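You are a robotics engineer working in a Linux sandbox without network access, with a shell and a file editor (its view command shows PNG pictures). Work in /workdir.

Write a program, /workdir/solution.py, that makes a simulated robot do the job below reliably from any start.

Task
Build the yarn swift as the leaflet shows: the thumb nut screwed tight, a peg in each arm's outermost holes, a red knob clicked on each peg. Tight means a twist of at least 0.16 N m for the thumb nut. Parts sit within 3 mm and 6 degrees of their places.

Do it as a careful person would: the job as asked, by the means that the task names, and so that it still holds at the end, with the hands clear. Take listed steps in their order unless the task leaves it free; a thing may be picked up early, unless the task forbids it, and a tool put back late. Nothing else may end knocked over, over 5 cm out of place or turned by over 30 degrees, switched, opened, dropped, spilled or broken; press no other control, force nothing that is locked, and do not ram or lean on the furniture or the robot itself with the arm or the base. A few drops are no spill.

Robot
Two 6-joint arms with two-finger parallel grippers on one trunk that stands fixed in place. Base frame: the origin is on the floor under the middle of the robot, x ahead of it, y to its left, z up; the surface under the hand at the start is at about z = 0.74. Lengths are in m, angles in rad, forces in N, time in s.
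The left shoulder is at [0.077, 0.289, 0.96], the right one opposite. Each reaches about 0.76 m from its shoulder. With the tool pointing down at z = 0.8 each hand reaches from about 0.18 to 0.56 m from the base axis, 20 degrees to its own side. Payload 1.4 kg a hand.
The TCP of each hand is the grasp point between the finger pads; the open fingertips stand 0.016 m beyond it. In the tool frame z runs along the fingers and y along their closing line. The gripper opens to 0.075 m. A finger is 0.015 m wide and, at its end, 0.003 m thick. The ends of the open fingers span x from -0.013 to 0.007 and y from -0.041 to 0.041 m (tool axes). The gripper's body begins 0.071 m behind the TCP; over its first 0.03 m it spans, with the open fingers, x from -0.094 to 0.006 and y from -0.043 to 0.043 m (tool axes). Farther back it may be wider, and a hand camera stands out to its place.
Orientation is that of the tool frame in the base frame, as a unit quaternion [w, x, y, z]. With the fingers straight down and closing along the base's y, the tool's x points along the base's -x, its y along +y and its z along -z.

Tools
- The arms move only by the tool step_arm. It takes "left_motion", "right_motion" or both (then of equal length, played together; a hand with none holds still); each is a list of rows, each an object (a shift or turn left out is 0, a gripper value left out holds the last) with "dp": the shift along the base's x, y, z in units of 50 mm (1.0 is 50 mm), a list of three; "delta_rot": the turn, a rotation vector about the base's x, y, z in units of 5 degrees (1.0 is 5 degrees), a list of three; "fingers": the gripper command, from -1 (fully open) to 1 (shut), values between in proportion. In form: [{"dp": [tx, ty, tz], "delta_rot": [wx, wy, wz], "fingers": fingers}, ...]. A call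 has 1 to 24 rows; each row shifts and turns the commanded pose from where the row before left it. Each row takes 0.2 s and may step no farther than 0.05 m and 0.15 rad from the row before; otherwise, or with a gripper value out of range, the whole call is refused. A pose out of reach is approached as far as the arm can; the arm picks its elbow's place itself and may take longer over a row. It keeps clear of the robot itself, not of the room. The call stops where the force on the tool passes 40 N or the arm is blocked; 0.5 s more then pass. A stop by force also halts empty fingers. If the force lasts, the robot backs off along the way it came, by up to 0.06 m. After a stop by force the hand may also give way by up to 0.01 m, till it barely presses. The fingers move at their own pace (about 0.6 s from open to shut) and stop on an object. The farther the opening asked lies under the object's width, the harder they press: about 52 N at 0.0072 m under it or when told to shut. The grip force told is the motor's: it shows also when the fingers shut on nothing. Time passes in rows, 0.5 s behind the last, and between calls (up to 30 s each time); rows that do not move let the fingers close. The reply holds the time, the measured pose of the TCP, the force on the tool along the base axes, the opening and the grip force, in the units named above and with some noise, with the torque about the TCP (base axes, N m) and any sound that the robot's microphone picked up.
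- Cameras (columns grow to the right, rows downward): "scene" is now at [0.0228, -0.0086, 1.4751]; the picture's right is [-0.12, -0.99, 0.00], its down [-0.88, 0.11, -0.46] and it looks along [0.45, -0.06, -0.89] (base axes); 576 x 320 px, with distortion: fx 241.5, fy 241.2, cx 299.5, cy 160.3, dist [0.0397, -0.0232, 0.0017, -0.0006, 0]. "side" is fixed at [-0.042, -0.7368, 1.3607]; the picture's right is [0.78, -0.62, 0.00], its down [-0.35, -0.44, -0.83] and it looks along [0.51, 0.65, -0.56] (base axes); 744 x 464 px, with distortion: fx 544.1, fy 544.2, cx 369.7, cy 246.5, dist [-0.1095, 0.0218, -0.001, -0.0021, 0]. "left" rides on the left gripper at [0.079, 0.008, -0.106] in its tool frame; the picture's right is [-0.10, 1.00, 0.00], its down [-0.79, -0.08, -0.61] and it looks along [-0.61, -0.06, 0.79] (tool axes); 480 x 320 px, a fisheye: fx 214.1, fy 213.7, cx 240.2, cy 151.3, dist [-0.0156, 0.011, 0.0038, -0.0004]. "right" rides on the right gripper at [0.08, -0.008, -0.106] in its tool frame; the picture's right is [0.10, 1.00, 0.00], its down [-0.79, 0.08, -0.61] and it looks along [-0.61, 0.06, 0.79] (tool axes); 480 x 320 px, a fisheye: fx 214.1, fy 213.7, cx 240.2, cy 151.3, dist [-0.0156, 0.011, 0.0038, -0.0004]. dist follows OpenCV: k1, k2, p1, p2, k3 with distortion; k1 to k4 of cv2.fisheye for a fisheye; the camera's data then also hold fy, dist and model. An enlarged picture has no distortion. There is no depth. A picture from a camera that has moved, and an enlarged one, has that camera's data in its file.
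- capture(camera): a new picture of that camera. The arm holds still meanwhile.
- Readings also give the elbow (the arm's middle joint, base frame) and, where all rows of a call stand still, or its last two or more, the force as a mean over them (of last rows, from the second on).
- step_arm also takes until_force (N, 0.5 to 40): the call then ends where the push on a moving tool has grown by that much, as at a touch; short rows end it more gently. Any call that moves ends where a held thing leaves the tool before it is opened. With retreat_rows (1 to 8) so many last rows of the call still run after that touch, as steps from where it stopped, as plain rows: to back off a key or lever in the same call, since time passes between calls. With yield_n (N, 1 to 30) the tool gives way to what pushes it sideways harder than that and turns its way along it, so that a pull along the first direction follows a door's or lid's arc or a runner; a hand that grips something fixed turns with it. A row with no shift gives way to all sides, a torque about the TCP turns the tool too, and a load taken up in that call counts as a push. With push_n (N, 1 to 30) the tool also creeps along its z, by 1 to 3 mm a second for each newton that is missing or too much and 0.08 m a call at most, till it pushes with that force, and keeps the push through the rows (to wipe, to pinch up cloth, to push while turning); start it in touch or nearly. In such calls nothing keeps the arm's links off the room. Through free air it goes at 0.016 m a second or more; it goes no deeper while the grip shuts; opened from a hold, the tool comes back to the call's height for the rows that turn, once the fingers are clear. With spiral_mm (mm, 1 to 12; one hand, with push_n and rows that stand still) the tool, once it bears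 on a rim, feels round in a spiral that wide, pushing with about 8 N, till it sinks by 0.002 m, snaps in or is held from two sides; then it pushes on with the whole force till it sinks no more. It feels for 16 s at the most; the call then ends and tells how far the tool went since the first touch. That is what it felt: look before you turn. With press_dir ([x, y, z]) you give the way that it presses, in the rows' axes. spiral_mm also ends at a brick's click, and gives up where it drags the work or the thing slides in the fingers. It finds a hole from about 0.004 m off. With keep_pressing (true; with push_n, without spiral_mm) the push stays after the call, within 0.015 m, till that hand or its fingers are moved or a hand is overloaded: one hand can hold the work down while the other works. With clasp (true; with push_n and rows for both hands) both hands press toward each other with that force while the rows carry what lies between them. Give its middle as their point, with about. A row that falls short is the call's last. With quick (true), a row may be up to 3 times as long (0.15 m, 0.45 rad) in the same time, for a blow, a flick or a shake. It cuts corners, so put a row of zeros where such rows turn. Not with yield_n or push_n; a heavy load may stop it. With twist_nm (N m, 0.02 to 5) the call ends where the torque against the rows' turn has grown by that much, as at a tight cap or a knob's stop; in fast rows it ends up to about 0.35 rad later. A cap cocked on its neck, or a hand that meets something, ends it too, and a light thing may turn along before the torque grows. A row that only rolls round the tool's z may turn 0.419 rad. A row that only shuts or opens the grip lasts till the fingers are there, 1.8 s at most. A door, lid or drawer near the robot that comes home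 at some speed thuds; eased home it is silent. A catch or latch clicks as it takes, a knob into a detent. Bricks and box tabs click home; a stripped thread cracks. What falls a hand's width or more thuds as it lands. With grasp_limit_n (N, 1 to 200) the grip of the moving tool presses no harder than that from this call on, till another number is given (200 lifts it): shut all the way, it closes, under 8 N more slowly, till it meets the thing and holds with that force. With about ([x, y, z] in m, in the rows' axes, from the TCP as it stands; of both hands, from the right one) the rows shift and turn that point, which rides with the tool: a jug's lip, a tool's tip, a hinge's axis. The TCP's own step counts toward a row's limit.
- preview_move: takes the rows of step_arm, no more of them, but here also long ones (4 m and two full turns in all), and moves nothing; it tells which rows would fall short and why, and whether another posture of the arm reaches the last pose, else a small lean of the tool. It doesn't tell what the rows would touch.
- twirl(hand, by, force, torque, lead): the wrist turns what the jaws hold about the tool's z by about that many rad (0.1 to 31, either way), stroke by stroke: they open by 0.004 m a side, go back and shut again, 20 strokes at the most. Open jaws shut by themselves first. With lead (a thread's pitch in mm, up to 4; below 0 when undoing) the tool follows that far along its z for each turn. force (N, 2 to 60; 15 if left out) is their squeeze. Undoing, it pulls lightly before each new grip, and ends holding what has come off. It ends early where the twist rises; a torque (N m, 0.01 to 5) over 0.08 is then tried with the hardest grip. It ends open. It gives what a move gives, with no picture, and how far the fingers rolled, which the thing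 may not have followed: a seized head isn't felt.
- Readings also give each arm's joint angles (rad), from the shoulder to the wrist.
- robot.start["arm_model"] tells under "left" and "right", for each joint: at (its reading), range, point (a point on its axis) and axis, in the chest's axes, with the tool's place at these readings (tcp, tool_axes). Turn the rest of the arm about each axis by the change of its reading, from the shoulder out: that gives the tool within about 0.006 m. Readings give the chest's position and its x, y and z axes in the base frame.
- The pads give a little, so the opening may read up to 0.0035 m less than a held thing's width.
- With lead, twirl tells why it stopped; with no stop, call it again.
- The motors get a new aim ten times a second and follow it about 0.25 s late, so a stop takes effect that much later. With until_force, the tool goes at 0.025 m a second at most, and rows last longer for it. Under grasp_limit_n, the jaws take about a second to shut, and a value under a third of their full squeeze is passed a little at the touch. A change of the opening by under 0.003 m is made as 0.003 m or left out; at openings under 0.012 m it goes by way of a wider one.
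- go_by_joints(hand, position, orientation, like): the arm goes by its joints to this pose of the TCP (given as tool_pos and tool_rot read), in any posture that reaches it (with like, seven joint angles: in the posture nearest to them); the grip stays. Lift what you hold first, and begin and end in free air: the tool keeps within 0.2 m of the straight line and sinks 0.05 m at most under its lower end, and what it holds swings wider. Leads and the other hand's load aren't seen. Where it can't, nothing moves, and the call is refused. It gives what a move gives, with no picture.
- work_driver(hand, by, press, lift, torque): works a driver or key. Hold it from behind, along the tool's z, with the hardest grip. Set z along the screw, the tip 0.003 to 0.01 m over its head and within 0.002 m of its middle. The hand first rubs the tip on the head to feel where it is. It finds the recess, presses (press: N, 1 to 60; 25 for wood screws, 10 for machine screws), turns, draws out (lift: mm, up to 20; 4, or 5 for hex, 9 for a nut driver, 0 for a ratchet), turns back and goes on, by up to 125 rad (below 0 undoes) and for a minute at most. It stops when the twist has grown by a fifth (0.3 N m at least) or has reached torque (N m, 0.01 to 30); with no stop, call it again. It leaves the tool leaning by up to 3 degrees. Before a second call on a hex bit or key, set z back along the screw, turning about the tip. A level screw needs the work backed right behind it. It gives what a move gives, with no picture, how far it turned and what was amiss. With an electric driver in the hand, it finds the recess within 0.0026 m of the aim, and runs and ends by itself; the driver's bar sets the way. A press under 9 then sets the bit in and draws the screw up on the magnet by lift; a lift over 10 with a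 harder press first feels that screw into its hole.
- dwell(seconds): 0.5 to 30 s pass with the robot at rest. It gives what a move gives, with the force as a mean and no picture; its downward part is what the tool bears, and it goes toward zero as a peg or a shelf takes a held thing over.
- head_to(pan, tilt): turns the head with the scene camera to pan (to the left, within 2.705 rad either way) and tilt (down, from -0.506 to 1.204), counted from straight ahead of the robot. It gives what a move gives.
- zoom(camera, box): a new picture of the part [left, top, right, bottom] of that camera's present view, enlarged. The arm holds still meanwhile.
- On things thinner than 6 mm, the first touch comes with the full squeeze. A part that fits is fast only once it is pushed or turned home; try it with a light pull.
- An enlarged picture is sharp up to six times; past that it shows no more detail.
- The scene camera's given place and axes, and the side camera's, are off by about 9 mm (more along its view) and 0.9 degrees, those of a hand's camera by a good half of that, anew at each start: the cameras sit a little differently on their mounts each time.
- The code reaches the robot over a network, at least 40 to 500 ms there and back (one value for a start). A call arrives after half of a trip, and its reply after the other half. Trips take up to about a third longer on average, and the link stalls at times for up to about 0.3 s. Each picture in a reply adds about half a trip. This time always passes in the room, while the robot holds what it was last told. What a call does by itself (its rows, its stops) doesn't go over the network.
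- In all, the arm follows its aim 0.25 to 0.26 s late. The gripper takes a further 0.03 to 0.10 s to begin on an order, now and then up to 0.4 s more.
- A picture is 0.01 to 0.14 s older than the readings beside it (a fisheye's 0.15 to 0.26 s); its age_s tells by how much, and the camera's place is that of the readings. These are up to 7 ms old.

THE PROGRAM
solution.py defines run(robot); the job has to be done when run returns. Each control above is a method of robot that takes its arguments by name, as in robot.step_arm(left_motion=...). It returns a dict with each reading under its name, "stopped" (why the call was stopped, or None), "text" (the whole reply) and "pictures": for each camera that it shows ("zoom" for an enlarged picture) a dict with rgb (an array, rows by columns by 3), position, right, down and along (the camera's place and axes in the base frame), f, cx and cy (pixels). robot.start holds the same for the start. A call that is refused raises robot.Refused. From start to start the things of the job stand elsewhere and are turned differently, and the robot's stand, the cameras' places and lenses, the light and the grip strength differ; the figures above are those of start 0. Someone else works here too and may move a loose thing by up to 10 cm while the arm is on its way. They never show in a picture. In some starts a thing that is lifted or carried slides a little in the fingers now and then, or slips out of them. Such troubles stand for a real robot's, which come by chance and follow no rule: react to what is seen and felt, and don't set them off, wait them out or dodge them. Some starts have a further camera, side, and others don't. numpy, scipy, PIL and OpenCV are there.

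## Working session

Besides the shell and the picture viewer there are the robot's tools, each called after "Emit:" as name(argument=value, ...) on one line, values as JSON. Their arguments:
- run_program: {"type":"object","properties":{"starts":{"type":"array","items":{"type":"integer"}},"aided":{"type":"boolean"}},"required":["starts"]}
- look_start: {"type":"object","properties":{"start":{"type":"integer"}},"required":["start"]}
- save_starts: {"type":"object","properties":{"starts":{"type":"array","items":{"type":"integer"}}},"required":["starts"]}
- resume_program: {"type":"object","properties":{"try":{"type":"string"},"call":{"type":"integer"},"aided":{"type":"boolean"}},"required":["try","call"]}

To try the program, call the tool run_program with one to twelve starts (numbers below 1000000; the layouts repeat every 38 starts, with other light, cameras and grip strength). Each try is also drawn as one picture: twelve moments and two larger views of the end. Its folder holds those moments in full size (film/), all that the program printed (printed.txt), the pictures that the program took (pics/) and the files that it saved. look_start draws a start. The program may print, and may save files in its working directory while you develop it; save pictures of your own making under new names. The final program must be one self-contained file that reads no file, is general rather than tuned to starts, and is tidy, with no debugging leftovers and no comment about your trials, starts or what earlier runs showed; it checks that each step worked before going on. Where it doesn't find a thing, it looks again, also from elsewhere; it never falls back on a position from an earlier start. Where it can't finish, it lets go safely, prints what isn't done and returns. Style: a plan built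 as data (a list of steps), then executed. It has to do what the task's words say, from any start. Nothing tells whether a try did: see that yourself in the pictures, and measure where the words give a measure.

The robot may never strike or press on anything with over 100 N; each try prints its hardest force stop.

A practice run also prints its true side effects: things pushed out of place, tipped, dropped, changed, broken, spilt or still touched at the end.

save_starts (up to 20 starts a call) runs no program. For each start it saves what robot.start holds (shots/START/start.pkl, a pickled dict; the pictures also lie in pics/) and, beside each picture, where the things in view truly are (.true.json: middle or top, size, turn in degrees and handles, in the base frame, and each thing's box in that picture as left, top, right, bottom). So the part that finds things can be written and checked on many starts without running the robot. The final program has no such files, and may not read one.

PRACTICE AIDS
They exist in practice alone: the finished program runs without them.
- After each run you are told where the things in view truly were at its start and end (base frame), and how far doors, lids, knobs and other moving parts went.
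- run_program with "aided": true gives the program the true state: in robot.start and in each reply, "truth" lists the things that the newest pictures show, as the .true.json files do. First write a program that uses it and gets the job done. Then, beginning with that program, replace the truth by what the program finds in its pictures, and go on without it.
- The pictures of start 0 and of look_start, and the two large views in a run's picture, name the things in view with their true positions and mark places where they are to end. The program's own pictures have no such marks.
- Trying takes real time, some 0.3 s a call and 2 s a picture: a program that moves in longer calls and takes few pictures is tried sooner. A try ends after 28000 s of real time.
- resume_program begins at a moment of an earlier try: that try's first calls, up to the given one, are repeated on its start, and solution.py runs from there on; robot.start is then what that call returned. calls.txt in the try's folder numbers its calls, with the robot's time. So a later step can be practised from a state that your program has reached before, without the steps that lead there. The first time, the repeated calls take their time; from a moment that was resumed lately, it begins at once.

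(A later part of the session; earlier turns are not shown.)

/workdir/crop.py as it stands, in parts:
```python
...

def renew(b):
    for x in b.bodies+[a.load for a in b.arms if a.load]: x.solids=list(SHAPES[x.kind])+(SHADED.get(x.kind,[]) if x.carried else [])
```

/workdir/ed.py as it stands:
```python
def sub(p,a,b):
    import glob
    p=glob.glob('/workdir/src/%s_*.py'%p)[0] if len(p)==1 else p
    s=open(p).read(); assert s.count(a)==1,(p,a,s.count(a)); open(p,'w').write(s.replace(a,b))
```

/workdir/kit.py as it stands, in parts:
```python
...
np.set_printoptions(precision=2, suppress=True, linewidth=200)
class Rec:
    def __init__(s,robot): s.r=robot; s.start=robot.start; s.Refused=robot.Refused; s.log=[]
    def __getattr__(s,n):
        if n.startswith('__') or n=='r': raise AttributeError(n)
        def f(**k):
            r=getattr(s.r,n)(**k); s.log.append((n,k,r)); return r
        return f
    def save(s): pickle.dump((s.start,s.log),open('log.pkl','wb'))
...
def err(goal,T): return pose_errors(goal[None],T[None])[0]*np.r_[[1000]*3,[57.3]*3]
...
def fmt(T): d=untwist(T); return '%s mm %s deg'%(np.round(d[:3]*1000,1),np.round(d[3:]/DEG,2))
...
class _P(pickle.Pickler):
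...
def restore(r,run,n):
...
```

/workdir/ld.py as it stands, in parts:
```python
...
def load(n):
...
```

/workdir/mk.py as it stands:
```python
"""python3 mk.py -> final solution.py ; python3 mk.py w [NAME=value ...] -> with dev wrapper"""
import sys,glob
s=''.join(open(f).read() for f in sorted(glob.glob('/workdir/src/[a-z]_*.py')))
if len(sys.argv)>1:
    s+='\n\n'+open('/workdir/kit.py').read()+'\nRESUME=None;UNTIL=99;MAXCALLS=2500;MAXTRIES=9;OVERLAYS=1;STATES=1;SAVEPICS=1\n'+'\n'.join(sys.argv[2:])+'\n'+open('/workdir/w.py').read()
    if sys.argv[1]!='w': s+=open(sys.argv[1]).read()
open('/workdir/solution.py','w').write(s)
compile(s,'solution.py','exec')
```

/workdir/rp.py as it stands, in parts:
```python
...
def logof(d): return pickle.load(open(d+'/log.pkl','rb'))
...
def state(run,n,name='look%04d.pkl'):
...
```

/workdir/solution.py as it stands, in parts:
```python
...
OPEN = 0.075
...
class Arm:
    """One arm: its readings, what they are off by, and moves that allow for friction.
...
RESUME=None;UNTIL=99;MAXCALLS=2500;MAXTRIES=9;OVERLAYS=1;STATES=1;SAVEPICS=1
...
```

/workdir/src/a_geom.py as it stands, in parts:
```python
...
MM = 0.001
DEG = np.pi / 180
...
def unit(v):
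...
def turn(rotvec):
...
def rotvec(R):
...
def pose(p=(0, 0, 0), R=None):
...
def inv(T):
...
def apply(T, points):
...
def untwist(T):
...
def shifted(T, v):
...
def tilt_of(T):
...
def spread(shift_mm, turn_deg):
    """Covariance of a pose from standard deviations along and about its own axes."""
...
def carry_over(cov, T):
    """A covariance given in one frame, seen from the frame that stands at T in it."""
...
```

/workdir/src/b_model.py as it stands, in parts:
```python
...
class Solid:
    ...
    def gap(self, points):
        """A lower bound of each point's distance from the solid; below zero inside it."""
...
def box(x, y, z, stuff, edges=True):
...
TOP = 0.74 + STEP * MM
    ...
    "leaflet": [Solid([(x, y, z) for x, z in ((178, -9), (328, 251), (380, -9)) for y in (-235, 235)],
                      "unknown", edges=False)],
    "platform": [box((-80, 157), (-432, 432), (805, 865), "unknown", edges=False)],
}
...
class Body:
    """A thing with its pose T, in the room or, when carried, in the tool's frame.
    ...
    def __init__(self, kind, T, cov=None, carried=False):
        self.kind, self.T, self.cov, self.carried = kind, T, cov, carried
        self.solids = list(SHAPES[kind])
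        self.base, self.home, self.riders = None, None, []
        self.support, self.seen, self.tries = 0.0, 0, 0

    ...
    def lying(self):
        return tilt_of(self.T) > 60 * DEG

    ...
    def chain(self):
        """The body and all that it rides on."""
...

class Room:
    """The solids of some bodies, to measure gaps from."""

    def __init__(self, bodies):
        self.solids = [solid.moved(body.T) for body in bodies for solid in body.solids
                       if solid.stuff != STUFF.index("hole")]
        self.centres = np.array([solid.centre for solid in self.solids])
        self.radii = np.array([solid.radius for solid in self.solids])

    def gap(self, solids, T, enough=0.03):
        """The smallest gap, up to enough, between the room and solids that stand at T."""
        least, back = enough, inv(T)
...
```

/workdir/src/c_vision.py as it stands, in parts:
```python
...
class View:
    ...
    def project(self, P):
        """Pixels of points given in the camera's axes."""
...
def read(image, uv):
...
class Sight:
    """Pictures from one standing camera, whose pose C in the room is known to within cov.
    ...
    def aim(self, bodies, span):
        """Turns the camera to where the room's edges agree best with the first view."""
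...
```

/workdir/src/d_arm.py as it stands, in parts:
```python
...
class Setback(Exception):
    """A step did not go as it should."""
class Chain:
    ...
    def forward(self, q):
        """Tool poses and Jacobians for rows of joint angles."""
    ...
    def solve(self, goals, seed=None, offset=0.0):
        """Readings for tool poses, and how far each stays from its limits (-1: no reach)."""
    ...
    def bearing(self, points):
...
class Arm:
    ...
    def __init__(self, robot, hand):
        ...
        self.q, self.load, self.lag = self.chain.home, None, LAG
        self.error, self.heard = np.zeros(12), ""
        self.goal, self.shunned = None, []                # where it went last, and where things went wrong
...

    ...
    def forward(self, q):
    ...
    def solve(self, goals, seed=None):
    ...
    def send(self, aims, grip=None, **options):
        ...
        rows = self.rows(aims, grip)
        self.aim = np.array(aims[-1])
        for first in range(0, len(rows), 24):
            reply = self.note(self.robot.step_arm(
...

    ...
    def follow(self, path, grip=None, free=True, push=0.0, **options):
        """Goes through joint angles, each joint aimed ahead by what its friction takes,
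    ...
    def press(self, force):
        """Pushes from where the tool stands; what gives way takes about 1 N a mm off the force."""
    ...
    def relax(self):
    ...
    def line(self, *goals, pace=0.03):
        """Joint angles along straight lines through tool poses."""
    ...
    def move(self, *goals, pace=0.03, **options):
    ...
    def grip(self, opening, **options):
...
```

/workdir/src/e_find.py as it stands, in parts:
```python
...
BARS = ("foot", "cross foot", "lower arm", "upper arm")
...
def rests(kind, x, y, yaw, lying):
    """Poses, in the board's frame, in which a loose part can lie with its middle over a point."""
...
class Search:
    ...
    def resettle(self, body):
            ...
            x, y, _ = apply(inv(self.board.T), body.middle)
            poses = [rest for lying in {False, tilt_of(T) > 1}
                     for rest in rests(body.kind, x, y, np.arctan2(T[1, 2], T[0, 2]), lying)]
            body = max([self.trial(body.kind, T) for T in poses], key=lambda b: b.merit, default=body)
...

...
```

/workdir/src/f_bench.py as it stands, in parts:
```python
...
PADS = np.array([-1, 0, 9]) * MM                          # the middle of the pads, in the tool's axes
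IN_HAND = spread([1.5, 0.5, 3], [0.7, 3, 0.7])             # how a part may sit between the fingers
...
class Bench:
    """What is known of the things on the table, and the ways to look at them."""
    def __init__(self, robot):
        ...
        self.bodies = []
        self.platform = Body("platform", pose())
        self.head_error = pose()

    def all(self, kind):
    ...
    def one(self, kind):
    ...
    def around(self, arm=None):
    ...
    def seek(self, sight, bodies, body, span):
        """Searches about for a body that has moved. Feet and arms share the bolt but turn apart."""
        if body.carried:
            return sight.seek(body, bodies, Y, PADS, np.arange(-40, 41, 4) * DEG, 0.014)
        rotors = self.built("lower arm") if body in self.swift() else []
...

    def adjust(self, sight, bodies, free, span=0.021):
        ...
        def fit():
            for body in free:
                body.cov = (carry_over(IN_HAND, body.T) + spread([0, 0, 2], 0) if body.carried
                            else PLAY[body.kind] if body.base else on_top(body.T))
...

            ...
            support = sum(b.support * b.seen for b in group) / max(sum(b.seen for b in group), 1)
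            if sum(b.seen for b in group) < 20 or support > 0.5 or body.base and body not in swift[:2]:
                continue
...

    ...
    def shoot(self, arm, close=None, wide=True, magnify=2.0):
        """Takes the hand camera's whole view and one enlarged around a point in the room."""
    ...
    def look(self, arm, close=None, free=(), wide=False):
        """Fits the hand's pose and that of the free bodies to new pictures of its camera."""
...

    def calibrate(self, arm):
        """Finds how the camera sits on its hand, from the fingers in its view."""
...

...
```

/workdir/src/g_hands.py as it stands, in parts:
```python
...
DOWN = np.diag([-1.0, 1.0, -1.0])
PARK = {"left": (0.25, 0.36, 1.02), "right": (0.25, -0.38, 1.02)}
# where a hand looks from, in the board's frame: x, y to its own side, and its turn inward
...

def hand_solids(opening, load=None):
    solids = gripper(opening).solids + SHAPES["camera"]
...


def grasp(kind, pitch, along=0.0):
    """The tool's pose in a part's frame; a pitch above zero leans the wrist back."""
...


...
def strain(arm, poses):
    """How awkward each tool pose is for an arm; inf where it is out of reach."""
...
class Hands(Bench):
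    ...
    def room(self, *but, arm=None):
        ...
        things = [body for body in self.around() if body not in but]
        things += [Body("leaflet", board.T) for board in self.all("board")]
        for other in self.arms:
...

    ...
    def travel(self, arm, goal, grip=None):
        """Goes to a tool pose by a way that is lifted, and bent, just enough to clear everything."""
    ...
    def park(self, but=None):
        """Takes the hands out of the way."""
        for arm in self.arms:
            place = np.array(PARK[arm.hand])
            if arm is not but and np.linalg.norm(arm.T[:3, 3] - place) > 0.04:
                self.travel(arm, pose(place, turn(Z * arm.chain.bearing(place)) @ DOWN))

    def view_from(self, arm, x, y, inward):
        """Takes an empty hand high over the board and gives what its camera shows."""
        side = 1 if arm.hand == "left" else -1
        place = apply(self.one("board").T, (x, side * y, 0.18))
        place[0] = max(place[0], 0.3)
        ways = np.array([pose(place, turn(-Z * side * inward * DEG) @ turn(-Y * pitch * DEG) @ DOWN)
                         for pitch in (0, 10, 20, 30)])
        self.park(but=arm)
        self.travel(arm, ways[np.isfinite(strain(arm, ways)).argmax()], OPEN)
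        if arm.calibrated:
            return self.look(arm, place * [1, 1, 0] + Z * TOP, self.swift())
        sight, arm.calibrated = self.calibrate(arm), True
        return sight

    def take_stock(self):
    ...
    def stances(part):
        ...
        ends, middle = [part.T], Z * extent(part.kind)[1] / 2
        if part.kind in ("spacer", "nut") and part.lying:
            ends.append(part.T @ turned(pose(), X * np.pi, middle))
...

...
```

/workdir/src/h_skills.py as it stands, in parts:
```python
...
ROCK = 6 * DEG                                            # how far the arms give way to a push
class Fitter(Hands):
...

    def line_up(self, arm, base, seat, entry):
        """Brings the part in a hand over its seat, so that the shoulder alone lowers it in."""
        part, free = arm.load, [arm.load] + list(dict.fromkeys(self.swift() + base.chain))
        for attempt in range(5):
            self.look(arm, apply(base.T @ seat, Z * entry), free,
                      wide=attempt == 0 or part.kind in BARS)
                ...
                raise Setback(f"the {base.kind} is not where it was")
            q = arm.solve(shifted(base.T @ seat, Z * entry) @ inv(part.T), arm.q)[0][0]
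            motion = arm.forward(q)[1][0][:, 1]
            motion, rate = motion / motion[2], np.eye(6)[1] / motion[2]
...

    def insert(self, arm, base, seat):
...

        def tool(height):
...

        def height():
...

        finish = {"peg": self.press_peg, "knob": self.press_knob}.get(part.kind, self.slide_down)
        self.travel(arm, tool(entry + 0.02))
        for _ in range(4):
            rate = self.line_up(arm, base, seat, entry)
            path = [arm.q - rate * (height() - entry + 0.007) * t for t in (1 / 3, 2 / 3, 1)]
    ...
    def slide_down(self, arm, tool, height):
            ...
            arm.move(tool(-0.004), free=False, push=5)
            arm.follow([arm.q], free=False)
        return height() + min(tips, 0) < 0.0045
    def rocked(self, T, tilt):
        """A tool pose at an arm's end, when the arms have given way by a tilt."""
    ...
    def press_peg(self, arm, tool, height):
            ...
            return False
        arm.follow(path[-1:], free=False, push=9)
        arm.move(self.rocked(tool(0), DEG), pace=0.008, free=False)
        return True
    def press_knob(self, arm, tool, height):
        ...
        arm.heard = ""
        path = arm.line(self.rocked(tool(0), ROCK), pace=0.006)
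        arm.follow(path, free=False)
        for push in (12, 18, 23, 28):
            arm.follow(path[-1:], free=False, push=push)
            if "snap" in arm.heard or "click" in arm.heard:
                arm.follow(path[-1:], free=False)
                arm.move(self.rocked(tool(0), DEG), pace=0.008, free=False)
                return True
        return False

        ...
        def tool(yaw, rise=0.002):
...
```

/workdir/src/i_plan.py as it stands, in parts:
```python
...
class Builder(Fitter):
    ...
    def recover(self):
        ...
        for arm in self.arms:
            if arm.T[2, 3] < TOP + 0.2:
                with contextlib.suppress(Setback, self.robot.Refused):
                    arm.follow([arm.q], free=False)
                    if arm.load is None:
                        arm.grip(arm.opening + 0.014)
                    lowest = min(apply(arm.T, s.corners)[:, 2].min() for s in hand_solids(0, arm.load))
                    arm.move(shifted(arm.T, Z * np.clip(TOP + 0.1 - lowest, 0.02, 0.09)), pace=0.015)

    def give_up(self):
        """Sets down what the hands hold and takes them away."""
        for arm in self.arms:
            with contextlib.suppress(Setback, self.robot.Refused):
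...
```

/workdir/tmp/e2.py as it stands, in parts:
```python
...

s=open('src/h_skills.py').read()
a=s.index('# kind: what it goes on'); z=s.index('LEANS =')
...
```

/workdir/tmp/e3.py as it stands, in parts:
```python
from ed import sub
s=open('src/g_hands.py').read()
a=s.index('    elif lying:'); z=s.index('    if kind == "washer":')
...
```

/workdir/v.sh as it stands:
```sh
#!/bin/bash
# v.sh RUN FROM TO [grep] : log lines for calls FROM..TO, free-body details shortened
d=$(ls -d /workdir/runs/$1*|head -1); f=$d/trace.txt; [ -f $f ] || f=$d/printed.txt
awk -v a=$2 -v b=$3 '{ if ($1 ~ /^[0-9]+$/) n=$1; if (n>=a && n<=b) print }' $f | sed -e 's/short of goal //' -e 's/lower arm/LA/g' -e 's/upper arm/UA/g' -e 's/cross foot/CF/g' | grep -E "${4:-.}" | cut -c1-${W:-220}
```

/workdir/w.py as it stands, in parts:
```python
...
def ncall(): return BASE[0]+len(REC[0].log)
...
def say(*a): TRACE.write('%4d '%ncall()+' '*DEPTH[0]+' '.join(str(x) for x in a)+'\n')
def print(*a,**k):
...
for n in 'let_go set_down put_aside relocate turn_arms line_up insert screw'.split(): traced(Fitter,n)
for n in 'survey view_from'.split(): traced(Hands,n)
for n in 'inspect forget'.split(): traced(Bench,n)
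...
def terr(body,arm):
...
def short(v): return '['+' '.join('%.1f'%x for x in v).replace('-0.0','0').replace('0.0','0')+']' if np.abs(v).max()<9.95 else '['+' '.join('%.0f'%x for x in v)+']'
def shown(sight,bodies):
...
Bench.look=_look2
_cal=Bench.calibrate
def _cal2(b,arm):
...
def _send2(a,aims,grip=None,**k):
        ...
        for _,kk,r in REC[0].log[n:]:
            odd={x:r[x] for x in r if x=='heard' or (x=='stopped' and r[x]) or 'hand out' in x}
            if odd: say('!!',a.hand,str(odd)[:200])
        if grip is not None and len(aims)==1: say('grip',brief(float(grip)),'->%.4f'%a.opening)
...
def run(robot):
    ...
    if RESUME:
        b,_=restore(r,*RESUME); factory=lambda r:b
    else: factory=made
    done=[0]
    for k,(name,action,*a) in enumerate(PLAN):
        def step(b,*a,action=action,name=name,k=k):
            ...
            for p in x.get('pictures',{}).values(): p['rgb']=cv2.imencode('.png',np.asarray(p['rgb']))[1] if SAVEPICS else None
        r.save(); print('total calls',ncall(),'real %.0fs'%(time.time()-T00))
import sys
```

```bash
cd /workdir && cat > t26.py <<'E'
exec(open('rp.py').read())
b,(arm,goal,grip)=state('032_start7',188,'travel%04d.pkl')
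for arm in b.arms:
    arm.shunned=[]; s=1 if arm.hand=='left' else -1
    for x,z,pitch in ((.28,1.02,0),(.30,1.02,10),(.31,1.02,12),(.32,1.03,15),(.33,1.05,20)):
        T=pose((x,s*.35,z),turn(-Z*s*50*DEG)@turn(-Y*pitch*DEG)@DOWN); q,m=arm.solve(T)
        C=T@arm.mount; P=np.vstack([apply(T,k.corners) for k in hand_solids(.075)])
        print(arm.hand,x,z,pitch,q[0],m,'ymax',np.abs(P[:,1]).max().round(3),'cam',C[:3,3],[arm.lens.project(apply(inv(C),np.array(t)*[1,s,1])).round().tolist() for t in((.45,-.1,.9),(.5,-.3,.9),(.3,-.25,.9),(.6,0,.9),(.3,.1,.9))])
E
python3 t26.py
```

```text
left 0.28 1.02 0 [-0.08 -0.12  1.78  1.47  1.56 -0.96] [0.07] ymax 0.443 cam [0.24 0.41 1.12] [[198.0, 261.0], [187.0, 280.0], [134.0, 258.0], [266.0, 262.0], [170.0, 205.0]]
left 0.3 1.02 10 [-0.17 -0.13  1.77  1.4   1.41 -1.05] [0.07] ymax 0.46 cam [0.25 0.42 1.11] [[192.0, 231.0], [183.0, 249.0], [130.0, 230.0], [258.0, 231.0], [160.0, 179.0]]
left 0.31 1.02 12 [-0.19 -0.11  1.75  1.38  1.38 -1.06] [0.09] ymax 0.463 cam [0.25 0.43 1.1 ] [[188.0, 224.0], [180.0, 242.0], [128.0, 224.0], [255.0, 224.0], [154.0, 172.0]]
left 0.32 1.03 15 [-0.21 -0.09  1.7   1.39  1.33 -1.08] [0.11] ymax 0.467 cam [0.26 0.43 1.11] [[185.0, 212.0], [178.0, 230.0], [126.0, 213.0], [251.0, 212.0], [150.0, 159.0]]
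left 0.33 1.05 20 [-0.25 -0.07  1.6   1.44  1.25 -1.11] [0.1] ymax 0.474 cam [0.27 0.43 1.12] [[182.0, 190.0], [176.0, 210.0], [124.0, 193.0], [247.0, 189.0], [146.0, 138.0]]
right 0.28 1.02 0 [-0.08 -0.08  1.76  1.45  1.51 -0.86] [0.09] ymax 0.443 cam [ 0.23 -0.41  1.12] [[282.0, 260.0], [293.0, 280.0], [346.0, 258.0], [215.0, 261.0], [310.0, 205.0]]
right 0.3 1.02 10 [-0.17 -0.08  1.74  1.38  1.36 -0.94] [0.12] ymax 0.46 cam [ 0.24 -0.43  1.11] [[289.0, 230.0], [297.0, 248.0], [350.0, 230.0], [223.0, 230.0], [320.0, 179.0]]
right 0.31 1.02 12 [-0.19 -0.06  1.72  1.36  1.33 -0.95] [0.14] ymax 0.463 cam [ 0.25 -0.43  1.11] [[292.0, 224.0], [300.0, 242.0], [352.0, 224.0], [226.0, 224.0], [326.0, 172.0]]
right 0.32 1.03 15 [-0.21 -0.04  1.66  1.38  1.28 -0.97] [0.16] ymax 0.467 cam [ 0.26 -0.43  1.11] [[295.0, 211.0], [302.0, 230.0], [355.0, 213.0], [230.0, 211.0], [330.0, 160.0]]
right 0.33 1.05 20 [-0.25 -0.02  1.56  1.43  1.2  -1.  ] [0.11] ymax 0.474 cam [ 0.26 -0.44  1.12] [[298.0, 190.0], [305.0, 209.0], [356.0, 194.0], [234.0, 189.0], [334.0, 138.0]]
```

```bash
cd /workdir && python3 - <<'E'
from ed import sub
# model
sub('b','''                      "unknown", edges=False)],
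    "platform": [box((-80, 157), (-432, 432), (805, 865), "unknown", edges=False)],''','''                      "unknown", edges=False),
                box((-400, 600), (620, 700), (-9, 600), "unknown", edges=False)],      # and the wall
    "platform": [box((-80, 157), (-432, 432), (805, 865), "unknown", edges=False)],
    "trunk": [box((-80, 110), (-355, 355), (865, 1300), "unknown", edges=False)],''')
sub('g','''        things += [Body("leaflet", board.T) for board in self.all("board")]''','''        things += [Body("leaflet", board.T) for board in self.all("board")] + [self.trunk]''')
sub('f','''        self.platform = Body("platform", pose())''','''        self.platform, self.trunk = Body("platform", pose()), Body("trunk", pose())''')
s=open('src/g_hands.py').read()
a=s.index('def hand_solids'); b=s.index('def grasp(kind')
hs=s[a:b]; open('src/g_hands.py','w').write(s[:a]+s[b:])
sub('b','class Room:',hs+'class Room:')
# both ends of a lying part
sub('e','''            poses = [rest for lying in {False, tilt_of(T) > 1}
                     for rest in rests(body.kind, x, y, np.arctan2(T[1, 2], T[0, 2]), lying)]''','''            yaw = np.arctan2(T[1, 2], T[0, 2])
            ways = [(yaw, False)] + [(yaw, True), (yaw + np.pi, True)] * body.lying
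            poses = [rest for way in ways for rest in rests(body.kind, x, y, *way)]''')
sub('b',"return tilt_of(self.T) > 60 * DEG","return bool(tilt_of(self.T) > 60 * DEG)")
sub('g','''part.kind in ("spacer", "nut") and part.lying''','''part.kind == "spacer" and part.lying''')
# side view
sub('f','''    def calibrate(self, arm):''','''    def cross_look(self, arm, other, base):
        """Settles, from the other hand's camera, what a hand's own cannot tell: how far off
        the part in that hand is, compared with the base that it is to go on."""
        part, hand = arm.load, Body("gripper", arm.T)
        ray = np.r_[unit((inv(part.T) @ arm.mount)[:3, 3]), 0, 0, 0]
        twin = Body(part.kind, arm.T @ part.T, np.outer(ray, ray) * (4 * MM) ** 2
                    + carry_over(spread(0.5, [0.5, 4, 0.5]), pose(R=part.T[:3, :3])))
        hand.solids = hand_solids(arm.opening)
        sight = self.shoot(other, twin.p, False, 4.0)
        sight.cov, bodies = spread(3, 0.3), self.around(other) + [hand, twin]
        sight.aim(bodies, 0.8 * DEG)
        sight.fit(bodies, [twin], (10, 7, 5, 4, 3, 3), only=[base, twin])
        if all(body.support > 0.5 and body.seen > 20 for body in (base, twin)):
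            part.T = part.home = inv(arm.T) @ twin.T

    def calibrate(self, arm):''')
sub('g','''        for arm in self.arms:
            place = np.array(PARK[arm.hand])
            if arm is not but and np.linalg.norm(arm.T[:3, 3] - place) > 0.04:
                self.travel(arm, pose(place, turn(Z * arm.chain.bearing(place)) @ DOWN))
''','''        for arm in self.arms:
            place = np.array((0.36, 0.3, 1.0) if arm.load and arm.load.kind in BARS else PARK) * [1, arm.side, 1]
            if arm is not but and np.linalg.norm(arm.T[:3, 3] - place) > 0.04:
                self.travel(arm, pose(place, turn(Z * arm.chain.bearing(place)) @ DOWN))

    def watcher(self, arm, point):
        """Aims the other hand's camera at a point from the side; gives that hand, if it can."""
        other = self.arms[arm is self.arms[0]]
        places = np.array([(0.33, 0.3, 1.04), (0.35, 0.35, 1.04), (0.4, 0.4, 1.04), (0.35, 0.25, 1.04)])
        ways = np.array([pose(place, turn(Z * np.arctan2(*(point - place)[1::-1])) @ turn(-Y * 20 * DEG) @ DOWN)
                         for place in places * [1, other.side, 1]])
        room = self.room(arm=other)
        for T, cost in zip(ways, strain(other, ways)):
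            if other.load is None and cost < np.inf and room.gap(hand_solids(OPEN), T) > 0.025:
                self.travel(other, T, OPEN)
                self.look(other)
                return other
        return None
''')
sub('g','''PARK = {"left": (0.25, 0.36, 1.02), "right": (0.25, -0.38, 1.02)}''','''PARK = (0.26, 0.37, 1.01)''')
sub('g','''        side = 1 if arm.hand == "left" else -1
        place = apply(self.one("board").T, (x, side * y, 0.18))''','''        place = apply(self.one("board").T, (x, arm.side * y, 0.18))''')
sub('g',"turn(-Z * side * inward * DEG)","turn(-Z * arm.side * inward * DEG)")
sub('d',"        self.error, self.heard = np.zeros(12), \"\"","        self.side, self.error, self.heard, self.shut = np.sign(self.chain.points[0, 1]), np.zeros(12), \"\", False")
sub('d',"        self.aim = np.array(aims[-1])\n","        self.aim, self.shut = aims[-1].copy(), self.shut if grip is None else grip == 0\n")
# line up
sub('h','''    def line_up(self, arm, base, seat, entry):''','''    def line_up(self, arm, base, seat, entry, other):''')
sub('h','''            q = arm.solve(shifted(base.T @ seat, Z * entry) @ inv(part.T), arm.q)[0][0]
''','''            if other:
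                self.cross_look(arm, other, base)
            (q,), (margin,) = arm.solve(shifted(base.T @ seat, Z * entry) @ inv(part.T), arm.q)
            if margin < 0 or np.linalg.norm(rotvec((inv(arm.T) @ arm.forward(q)[0][0])[:3, :3])) > 15 * DEG:
                raise Setback(f"the {part.kind} has turned in the fingers, or its place has")
''')
sub('h','''        self.travel(arm, tool(entry + 0.02))
        for _ in range(4):
            rate = self.line_up(arm, base, seat, entry)''','''        self.park(but=arm)
        self.travel(arm, tool(entry + 0.02))
        other = None if part.kind in BARS else self.watcher(arm, plan.put[:3, 3] + Z * entry)
        for _ in range(4):
            rate = self.line_up(arm, base, seat, entry, other)''')
sub('h','''        path = arm.line(self.rocked(tool(0), ROCK), pace=0.006)
        arm.follow(path, free=False)
        for push in (12, 18, 23, 28):
            arm.follow(path[-1:], free=False, push=push)
            if "snap" in arm.heard or "click" in arm.heard:
                arm.follow(path[-1:], free=False)
                arm.move(self.rocked(tool(0), DEG), pace=0.008, free=False)
                return True
        return False''','''        arm.move(self.rocked(tool(0), ROCK), pace=0.006, free=False)
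        way = self.rocked(pose(arm.T[:3, 3]), 2 * ROCK)[:3, :3] @ -Z       # inward, lest the swift tip
        for force in (8, 12, 15, 18, 21, 24):
            arm.press(force * way)
            if "snap" in arm.heard or "click" in arm.heard:
                arm.relax()
                arm.move(self.rocked(tool(0), DEG), pace=0.008, free=False)
                return True
            if height() < -0.035:
                break
        arm.relax()
        return False''')
sub('h','''        arm.follow(path[-1:], free=False, push=9)
''','''        arm.press(-7 * Z)
''')
s=open('src/h_skills.py').read().replace("arm.follow([arm.q], free=False)","arm.relax()"); open('src/h_skills.py','w').write(s)
sub('i','''            if arm.T[2, 3] < TOP + 0.2:
                with contextlib.suppress(Setback, self.robot.Refused):
                    arm.follow([arm.q], free=False)
                    if arm.load is None:
                        arm.grip(arm.opening + 0.014)
                    lowest = min(apply(arm.T, s.corners)[:, 2].min() for s in hand_solids(0, arm.load))
                    arm.move(shifted(arm.T, Z * np.clip(TOP + 0.1 - lowest, 0.02, 0.09)), pace=0.015)
''','''            if arm.T[2, 3] < TOP + 0.2:
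                with contextlib.suppress(Setback, self.robot.Refused):
                    arm.shunned.append(arm.q if arm.goal is None else arm.goal)
                    arm.relax()
                    if arm.load is None and arm.shut:
                        arm.grip(arm.opening + 0.014)
                    room, solids = self.room(), hand_solids(arm.opening, arm.load)
                    rungs = arm.rungs(arm.q, 6)
                    gaps = [room.gap(solids, T, 0.012) for T in arm.forward(np.array(rungs))[0]]
                    arm.follow(rungs[:max(2, np.argmax(gaps) + 1)], free=False)
''')
sub('f',"np.arange(-40, 41, 4) * DEG, 0.014)","np.arange(-72, 73, 4) * DEG, 0.014)")
sub('f',"or support > 0.5 or body.base","or support > 0.5 + 0.1 * body.carried or body.base")
# wrapper
sub('w.py',"_cal=Bench.calibrate","""_cross=Bench.cross_look
def _cross2(b,arm,other,base):
    old=arm.load.T.copy(); keep=[]; fit=Sight.fit
    if STATES: pre=io.BytesIO(); _P(pre).dump((b,(arm,other,base)))
    Sight.fit=lambda s,bodies,*a,**k:(keep.append((s,bodies)),fit(s,bodies,*a,**k))[1]
    try: _cross(b,arm,other,base)
    finally: Sight.fit=fit
    if STATES: open('cross%04d.pkl'%ncall(),'wb').write(pre.getvalue())
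    s,bodies=keep[-1]; t=bodies[-1]; shown(s,bodies)
    say('cross',short(untwist(inv(old)@inv(arm.T)@t.T)*np.r_[[1000]*3,[57.3]*3]),'%.2f/%d'%(t.support,t.seen),terr(t,arm),'base %.2f/%d'%(base.support,base.seen),terr(base,arm),'' if not np.allclose(old,arm.load.T) else 'IGNORED')
Bench.cross_look=_cross2
_press=Arm.press
def _press2(a,f):
    T=a.T; r=_press(a,f); say('press',short(f),'went',short(err(a.T,T)),'F',short(np.array(r[a.hand+'_force']))); return r
Arm.press=_press2
_cal=Bench.calibrate""")
sub('w.py',"or 'hand out' in x}","or 'hand out' in x or 'leant' in x or 'touch' in x}")
sub('w.py',"            if odd: say(","            odd.update({l:'' for l in r.get('text','').split('\\n') if ': ' not in l and l.strip() and not l.startswith('Pic')})\n            if odd: say(")
sub('w.py',"for n in 'survey view_from'","for n in 'survey view_from watcher'")
sub('kit.py',"            r=getattr(s.r,n)(**k); s.log.append((n,k,r)); return r","            t=time.time(); r=getattr(s.r,n)(**k); s.log.append((n,k,r)); SPENT[n]+=time.time()-t; return r")
sub('kit.py',"class Rec:","SPENT=Counter()\nclass Rec:")
sub('w.py',"print('total calls',ncall(),'real %.0fs'%(time.time()-T00))","print('total calls',ncall(),'real %.0fs'%(time.time()-T00),'cpu %.0f'%time.process_time(),{k:round(v) for k,v in SPENT.items()})")
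E
cat > t27.py <<'E'
exec(open('crop.py').read())
st,log=logof('runs/032_start7')
keys=Counter(l.split(':')[0][:60] for _,_,r in log for l in r.get('text','').split('\n')); print(keys)
for n in (613,620,627,637,638,644,655,676,725,743,475,479,514,589):
    try: b,(arm,close,free,wide)=state('032_start7',n)
    except FileNotFoundError: continue
    renew(b); t=time.time(); s=b.look(arm,close,free,wide); print(n,fmt(inv(arm.load.home)@arm.load.T),'%.2f'%arm.load.support,'%.1fs'%(time.time()-t))
E
python3 t27.py
```

```text
Counter({'time_s': 649, 'left_tool_pos': 649, 'left_tool_rot': 649, 'left_force': 649, 'left_torque': 649, 'left_opening': 649, 'left_gripper_force': 649, 'left_joint angles': 649, 'left_elbow': 649, 'right_tool_pos': 649, 'right_tool_rot': 649, 'right_force': 649, 'right_torque': 649, 'right_opening': 649, 'right_gripper_force': 649, 'right_joint angles': 649, 'right_elbow': 649, 'chest position': 649, 'chest axes': 649, 'head pan, tilt': 649, 'left_mean force': 638, 'right_mean force': 638, "right joints allow a turn about the tool's z of": 464, "left joints allow a turn about the tool's z of": 184, 'stops so far': 153, 'taken': 96, '2.31 times; it has an f, cx and cy of its own': 18, '2.54 times; it has an f, cx and cy of its own': 12, '2.55 times; it has an f, cx and cy of its own': 11, '2.56 times; it has an f, cx and cy of its own': 9, '2.57 times; it has an f, cx and cy of its own': 8, '2.21 times; it has an f, cx and cy of its own': 6, '2.27 times; it has an f, cx and cy of its own': 6, '2.64 times; it has an f, cx and cy of its own': 6, '2.45 times; it has an f, cx and cy of its own': 5, '2.50 times; it has an f, cx and cy of its own': 4, '2.48 times; it has an f, cx and cy of its own': 4, '2.47 times; it has an f, cx and cy of its own': 4, '2.39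 times; it has an f, cx and cy of its own': 4, 'heard': 4, '2.44 times; it has an f, cx and cy of its own': 4, '2.53 times; it has an f, cx and cy of its own': 3, '2.59 times; it has an f, cx and cy of its own': 3, '2.32 times; it has an f, cx and cy of its own': 3, '2.43 times; it has an f, cx and cy of its own': 3, '2.63 times; it has an f, cx and cy of its own': 3, '2.65 times; it has an f, cx and cy of its own': 3, '2.02 times; it has an f, cx and cy of its own': 2, '2.40 times; it has an f, cx and cy of its own': 2, '2.60 times; it has an f, cx and cy of its own': 2, '2.62 times; it has an f, cx and cy of its own': 2, '2.52 times; it has an f, cx and cy of its own': 2, '2.15 times; it has an f, cx and cy of its own': 1, '2.24 times; it has an f, cx and cy of its own': 1, '2.66 times; it has an f, cx and cy of its own': 1, '2.46 times; it has an f, cx and cy of its own': 1, '2.30 times; it has an f, cx and cy of its own': 1, '2.33 times; it has an f, cx and cy of its own': 1, '2.36 times; it has an f, cx and cy of its own': 1, '2.38 times; it has an f, cx and cy of its own': 1, 'the right upper arm leant on something, up to 9 N': 1, 'the right upper arm leant on something, up to 6 N': 1, '2.35 times; it has an f, cx and cy of its own': 1, '2.42 times; it has an f, cx and cy of its own': 1, '2.58 times; it has an f, cx and cy of its own': 1, '2.51 times; it has an f, cx and cy of its own': 1, '2.34 times; it has an f, cx and cy of its own': 1, 'stopped in row 3 (right hand)': 1})
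613 [ 0.3  0.2 -2.9] mm [0.15 1.21 0.03] deg 0.81 0.3s
620 [ 0.3  0.2 -2.9] mm [0.12 0.4  0.08] deg 0.66 0.1s
627 [ 0.5  0.2 -3.2] mm [0.11 0.78 0.11] deg 0.64 0.1s
637 [ 0.9  0.1 -0.3] mm [0.02 0.14 0.13] deg 0.49 0.4s
644 [ 0.2  0.3 -0. ] mm [0.08 0.47 0.19] deg 0.42 0.3s
655 [1.7 0.2 0.1] mm [ 0.04 -0.1   0.29] deg 0.44 0.4s
676 [0.1 0.1 0.1] mm [0.03 0.91 0.43] deg 0.38 0.3s
725 [1.4 0.4 0.2] mm [ 0.13 -0.23  0.64] deg 0.56 0.8s
743 [0.8 0.3 1. ] mm [0.08 0.47 0.8 ] deg 0.45 1.1s
475 [0.1 0.1 0.6] mm [-0.   -0.42 -0.  ] deg 0.89 0.5s
479 [0.  0.1 0.9] mm [ 0.03 -0.55 -0.  ] deg 0.89 0.1s
514 [-0.6  0.3 -3.9] mm [0.16 1.07 0.01] deg 0.60 0.4s
589 [ 1.2  0.  -0.5] mm [0.01 0.49 0.04] deg 0.68 0.1s
```

```bash
cd /workdir && python3 - <<'E'
from ed import sub
sub('f','''            return sight.seek(body, bodies, Y, PADS, np.arange(-72, 73, 4) * DEG, 0.014)
''','''            sight.seek(body, bodies, Y, PADS, np.arange(-72, 73, 4) * DEG, 0.014)
            if tilt_of(inv(body.home) @ body.T) > 10 * DEG:
                body.home = body.T
            return
''')
sub('f',"(carry_over(IN_HAND, body.T) + spread([0, 0, 2], 0) if body.carried","(body.slack * (carry_over(IN_HAND, body.T) + spread([0, 0, 2], 0)) if body.carried")
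sub('f',"            part.T = part.home = inv(arm.T) @ twin.T\n","            part.T = part.home = inv(arm.T) @ twin.T\n            part.slack = 0.1\n")
sub('b',"self.support, self.seen, self.tries = 0.0, 0, 0","self.support, self.seen, self.tries, self.slack = 0.0, 0, 0, 1.0")
sub('h',"""        for attempt in range(5):
            self.look(arm, apply(base""","""        part.slack = 1.0
        for attempt in range(5):
            self.look(arm, apply(base""")
sub('crop.py',"def renew(b):\n","def renew(b):\n    b.trunk=Body('trunk',pose())\n    for a in b.arms: a.__dict__.setdefault('shunned',[]); a.side=np.sign(a.chain.points[0,1]); a.__dict__.setdefault('shut',False); a.__dict__.setdefault('goal',None)\n    for x in b.bodies+[a.load for a in b.arms if a.load]: x.__dict__.setdefault('slack',1.0)\n")
sub('t27.py','print(keys)','print([(i+1,l) for i,(_,_,r) in enumerate(log) for l in r.get("text","").split("\\n") if "leant" in l])')
E
python3 t27.py
```

```text
[(188, 'the right upper arm leant on something, up to 9 N'), (192, 'the right upper arm leant on something, up to 6 N')]
613 [ 0.3  0.2 -2.9] mm [0.15 1.21 0.03] deg 0.81 0.3s
620 [ 0.3  0.2 -2.9] mm [0.12 0.4  0.08] deg 0.66 0.1s
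627 [ 0.5  0.2 -3.2] mm [0.11 0.78 0.11] deg 0.64 0.1s
637 [-0.1  0.4  0.4] mm [0.24 0.14 0.08] deg 0.71 0.4s
644 [ 0.2  0.3 -0. ] mm [0.08 0.47 0.19] deg 0.42 0.3s
655 [-0.2  0.4  0.5] mm [0.21 0.26 0.04] deg 0.82 0.4s
676 [ 0.3  0.4 -0. ] mm [ 0.23 -0.35  0.09] deg 0.74 0.3s
725 [-1.2  0.2  1.8] mm [0.13 0.22 0.07] deg 0.73 0.8s
743 [0.8 0.3 1. ] mm [0.08 0.47 0.8 ] deg 0.45 1.1s
475 [0.1 0.1 0.6] mm [-0.   -0.42 -0.  ] deg 0.89 0.5s
479 [0.  0.1 0.9] mm [ 0.03 -0.55 -0.  ] deg 0.89 0.1s
514 [-0.6  0.3 -3.9] mm [0.16 1.07 0.01] deg 0.60 0.4s
589 [ 1.2  0.  -0.5] mm [0.01 0.49 0.04] deg 0.68 0.1s
```

```bash
cd /workdir && python3 - <<'E'
from ed import sub
sub('w.py',"b,_=restore(r,*RESUME); factory=lambda r:b","""b,_=restore(r,*RESUME); factory=lambda r:b
        fresh=made(r)
        for x,y in [(b,fresh)]+list(zip(b.arms,fresh.arms))+[(x,Body(x.kind,pose())) for x in b.bodies+[a.load for a in b.arms if a.load]]:
            for k,v in vars(y).items(): vars(x).setdefault(k,v)""")
E
python3 mk.py w MAXTRIES=2 UNTIL=6
```

```text
(no output)
```

Emit:
run_program(starts=[1], aided=true)

```text
start 1: the program ran to its end; ended at 232 s after 141 calls; force stops 0; side effects: none; picture: runs/033_start1/film.png
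truly, at the start (base frame, m): cross foot middle [0.505, 0.195, 0.758], turned -88.0 degrees; swift spacer middle [0.266, 0.18, 0.762], turned 80.0 degrees; thrust washer middle [0.425, 0.11, 0.76], turned -90.0 degrees; swift arm middle [0.575, 0.135, 0.758], turned -90.0 degrees; swift arm middle [0.575, -0.295, 0.758], turned -90.0 degrees; swift peg middle [0.49, -0.313, 0.796], turned -90.0 degrees; swift peg middle [0.49, -0.358, 0.796], turned -90.0 degrees; swift peg middle [0.49, -0.403, 0.796], turned -90.0 degrees; swift peg middle [0.49, -0.448, 0.796], turned -90.0 degrees; thumb nut middle [0.304, 0.112, 0.758], turned -86.0 degrees; peg knob middle [0.275, -0.34, 0.755], turned -42.0 degrees; peg knob middle [0.452, -0.41, 0.759], turned -108.0 degrees; peg knob middle [0.352, -0.303, 0.759], turned 100.0 degrees; peg knob middle [0.455, -0.209, 0.759], turned -84.0 degrees; swift foot middle [0.435, -0.08, 0.794], turned -45.0 degrees; swift project board middle [0.445, -0.08, 0.753], turned -90.0 degrees
truly, at the end (base frame, m): cross foot middle [0.387, -0.079, 0.758], turned 45.0 degrees; swift spacer middle [0.387, -0.079, 0.784], turned 110.0 degrees; thrust washer middle [0.387, -0.079, 0.804], turned -104.0 degrees; swift arm middle [0.575, 0.135, 0.758], turned -90.0 degrees; swift arm middle [0.575, -0.295, 0.758], turned -90.0 degrees; swift peg middle [0.49, -0.313, 0.796], turned -90.0 degrees; swift peg middle [0.49, -0.358, 0.796], turned -90.0 degrees; swift peg middle [0.49, -0.403, 0.796], turned -90.0 degrees; swift peg middle [0.49, -0.448, 0.796], turned -90.0 degrees; thumb nut middle [0.304, 0.112, 0.758], turned -86.0 degrees; peg knob middle [0.275, -0.34, 0.755], turned -42.0 degrees; peg knob middle [0.452, -0.41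, 0.759], turned -108.0 degrees; peg knob middle [0.352, -0.303, 0.759], turned 100.0 degrees; peg knob middle [0.455, -0.209, 0.759], turned -84.0 degrees; swift foot middle [0.387, -0.079, 0.794], turned -45.0 degrees; swift project board middle [0.445, -0.08, 0.753], turned -90.0 degrees
 141 stopped
 141 total calls 141 real 244s cpu 38 {'head_to': 1, 'step_arm': 170, 'capture': 16, 'zoom': 19}
```

```bash
cd /workdir && W=170 ./v.sh 033 0 200 'cross \[|watcher|!!|insert|####|slide_down|take <|: ' ; ls runs/033_start1/cross*
```

```text
#### done: find the parts 13 calls
  13 take <c9.4 right foot@[431, -66, 749] pitch 0 along 38 roll 0 tilt 0>
#### done: set the foot within reach 16 calls
  29 take <c4.4 left CF@[497, 211, 749] pitch 0 along 27 roll 0 tilt 0>
  37 insert left foot@[386, -68, 749] 
  52  slide_down left  
  60   -> slide_down True
#### done: lap the CF over the foot 35 calls
  64  take <c3.7 left spacer@[262, 191, 745] pitch -12 along 0 roll 0 tilt 15>
  79 take <c2.8 left spacer@[358, 173, 749] pitch 12 along 0 roll 0 tilt 0>
  86 insert left foot@[385, -67, 749] 
  87  watcher left 
  92   cross [-1.5 -0.3 1.1 0.2 1.1 0] 0.86/42 E[-2,12,2]t1/1 base 0.87/166 E[-2,12,0]y1t0/0 
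  98   cross [-0.4 -0.5 -0.1 0.2 -0.8 0] 0.64/39 E[-2,12,1]t2/2 base 0.92/166 E[-2,12,0]y1t0/0 
 106   cross [-0.8 -0.4 0.3 0.1 1.0 0] 0.75/40 E[-3,12,2]t2/2 base 0.92/156 E[-2,12,0]y2t0/0 
 107  slide_down left  
 111   -> slide_down True
#### done: put the spacer on the bolt 51 calls
 115 take <c0.9 left washer@[419, 125, 757] pitch 20 along 0 roll 0 tilt 0>
 124 insert left foot@[385, -66, 749] 
 125  watcher left 
 130   cross [1.4 0 -0.9 0 0.8 0] 0.21/29 E[-1,11,0]t2/1 base 0.94/133 E[-2,12,0]y2t0/0 IGNORED
 134   cross [0.8 -0.1 -0.6 0 0.3 0] 0.61/23 E[-3,12,1]t2/1 base 0.91/128 E[-3,12,0]y2t0/0 
 135  slide_down left  
 137   -> slide_down True
#### done: put the washer on the bolt 26 calls
total calls 141 real 244s cpu 38 {'head_to': 1, 'step_arm': 170, 'capture': 16, 'zoom': 19}
runs/033_start1/cross0092.pkl
runs/033_start1/cross0098.pkl
runs/033_start1/cross0106.pkl
runs/033_start1/cross0130.pkl
runs/033_start1/cross0134.pkl
```

```bash
cd /workdir && cat mo.py; python3 mo.py 033 3 92 98 106 130 134 91
```

```text
import sys,glob
from mont import mont
d=sorted(glob.glob('runs/%s*'%sys.argv[1]))[0]
mont([f'{d}/o{int(n):04d}.jpg' for n in sys.argv[3:]],int(sys.argv[2]))
```

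View /workdir/tmp/m.png

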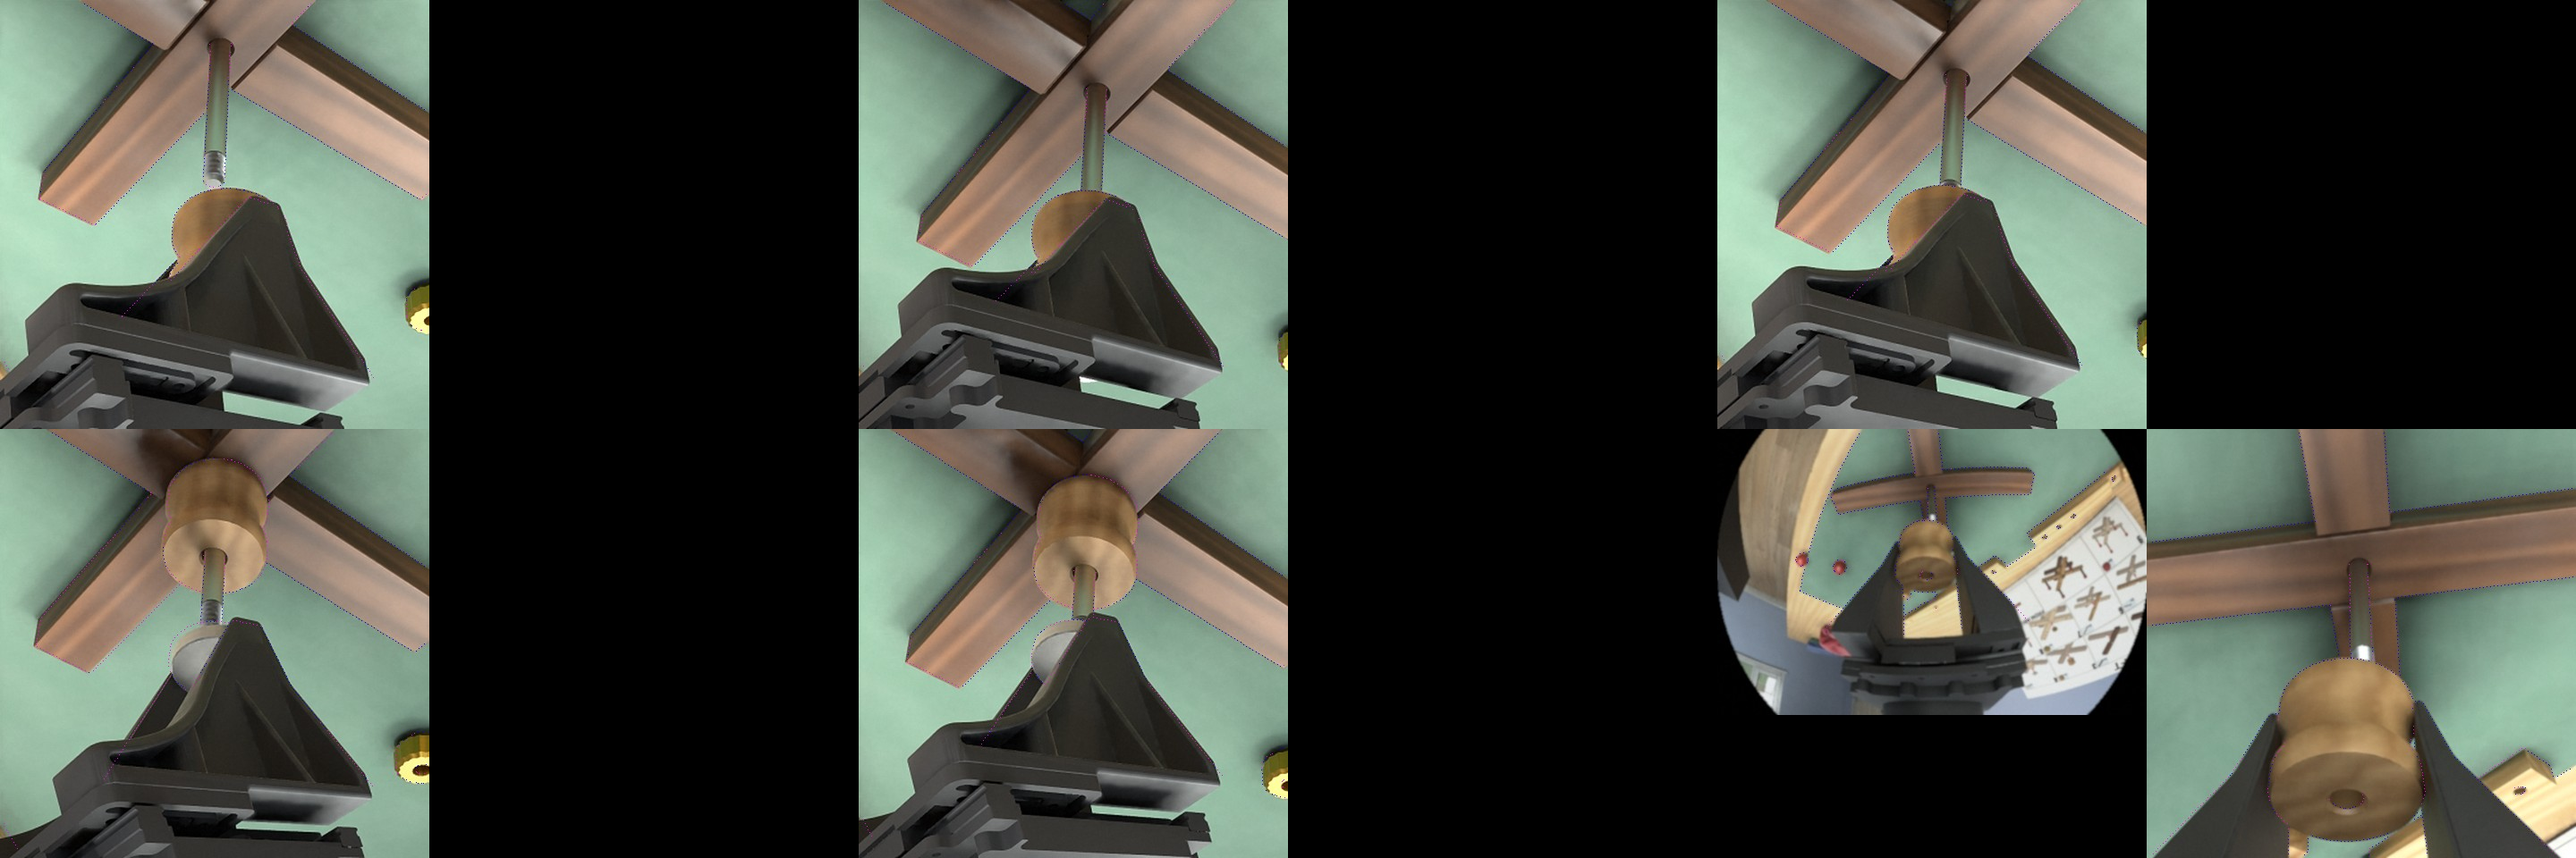

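```bash
cd /workdir && python3 mk.py w MAXTRIES=3 MAXCALLS=1100
```

```text
(no output)
```

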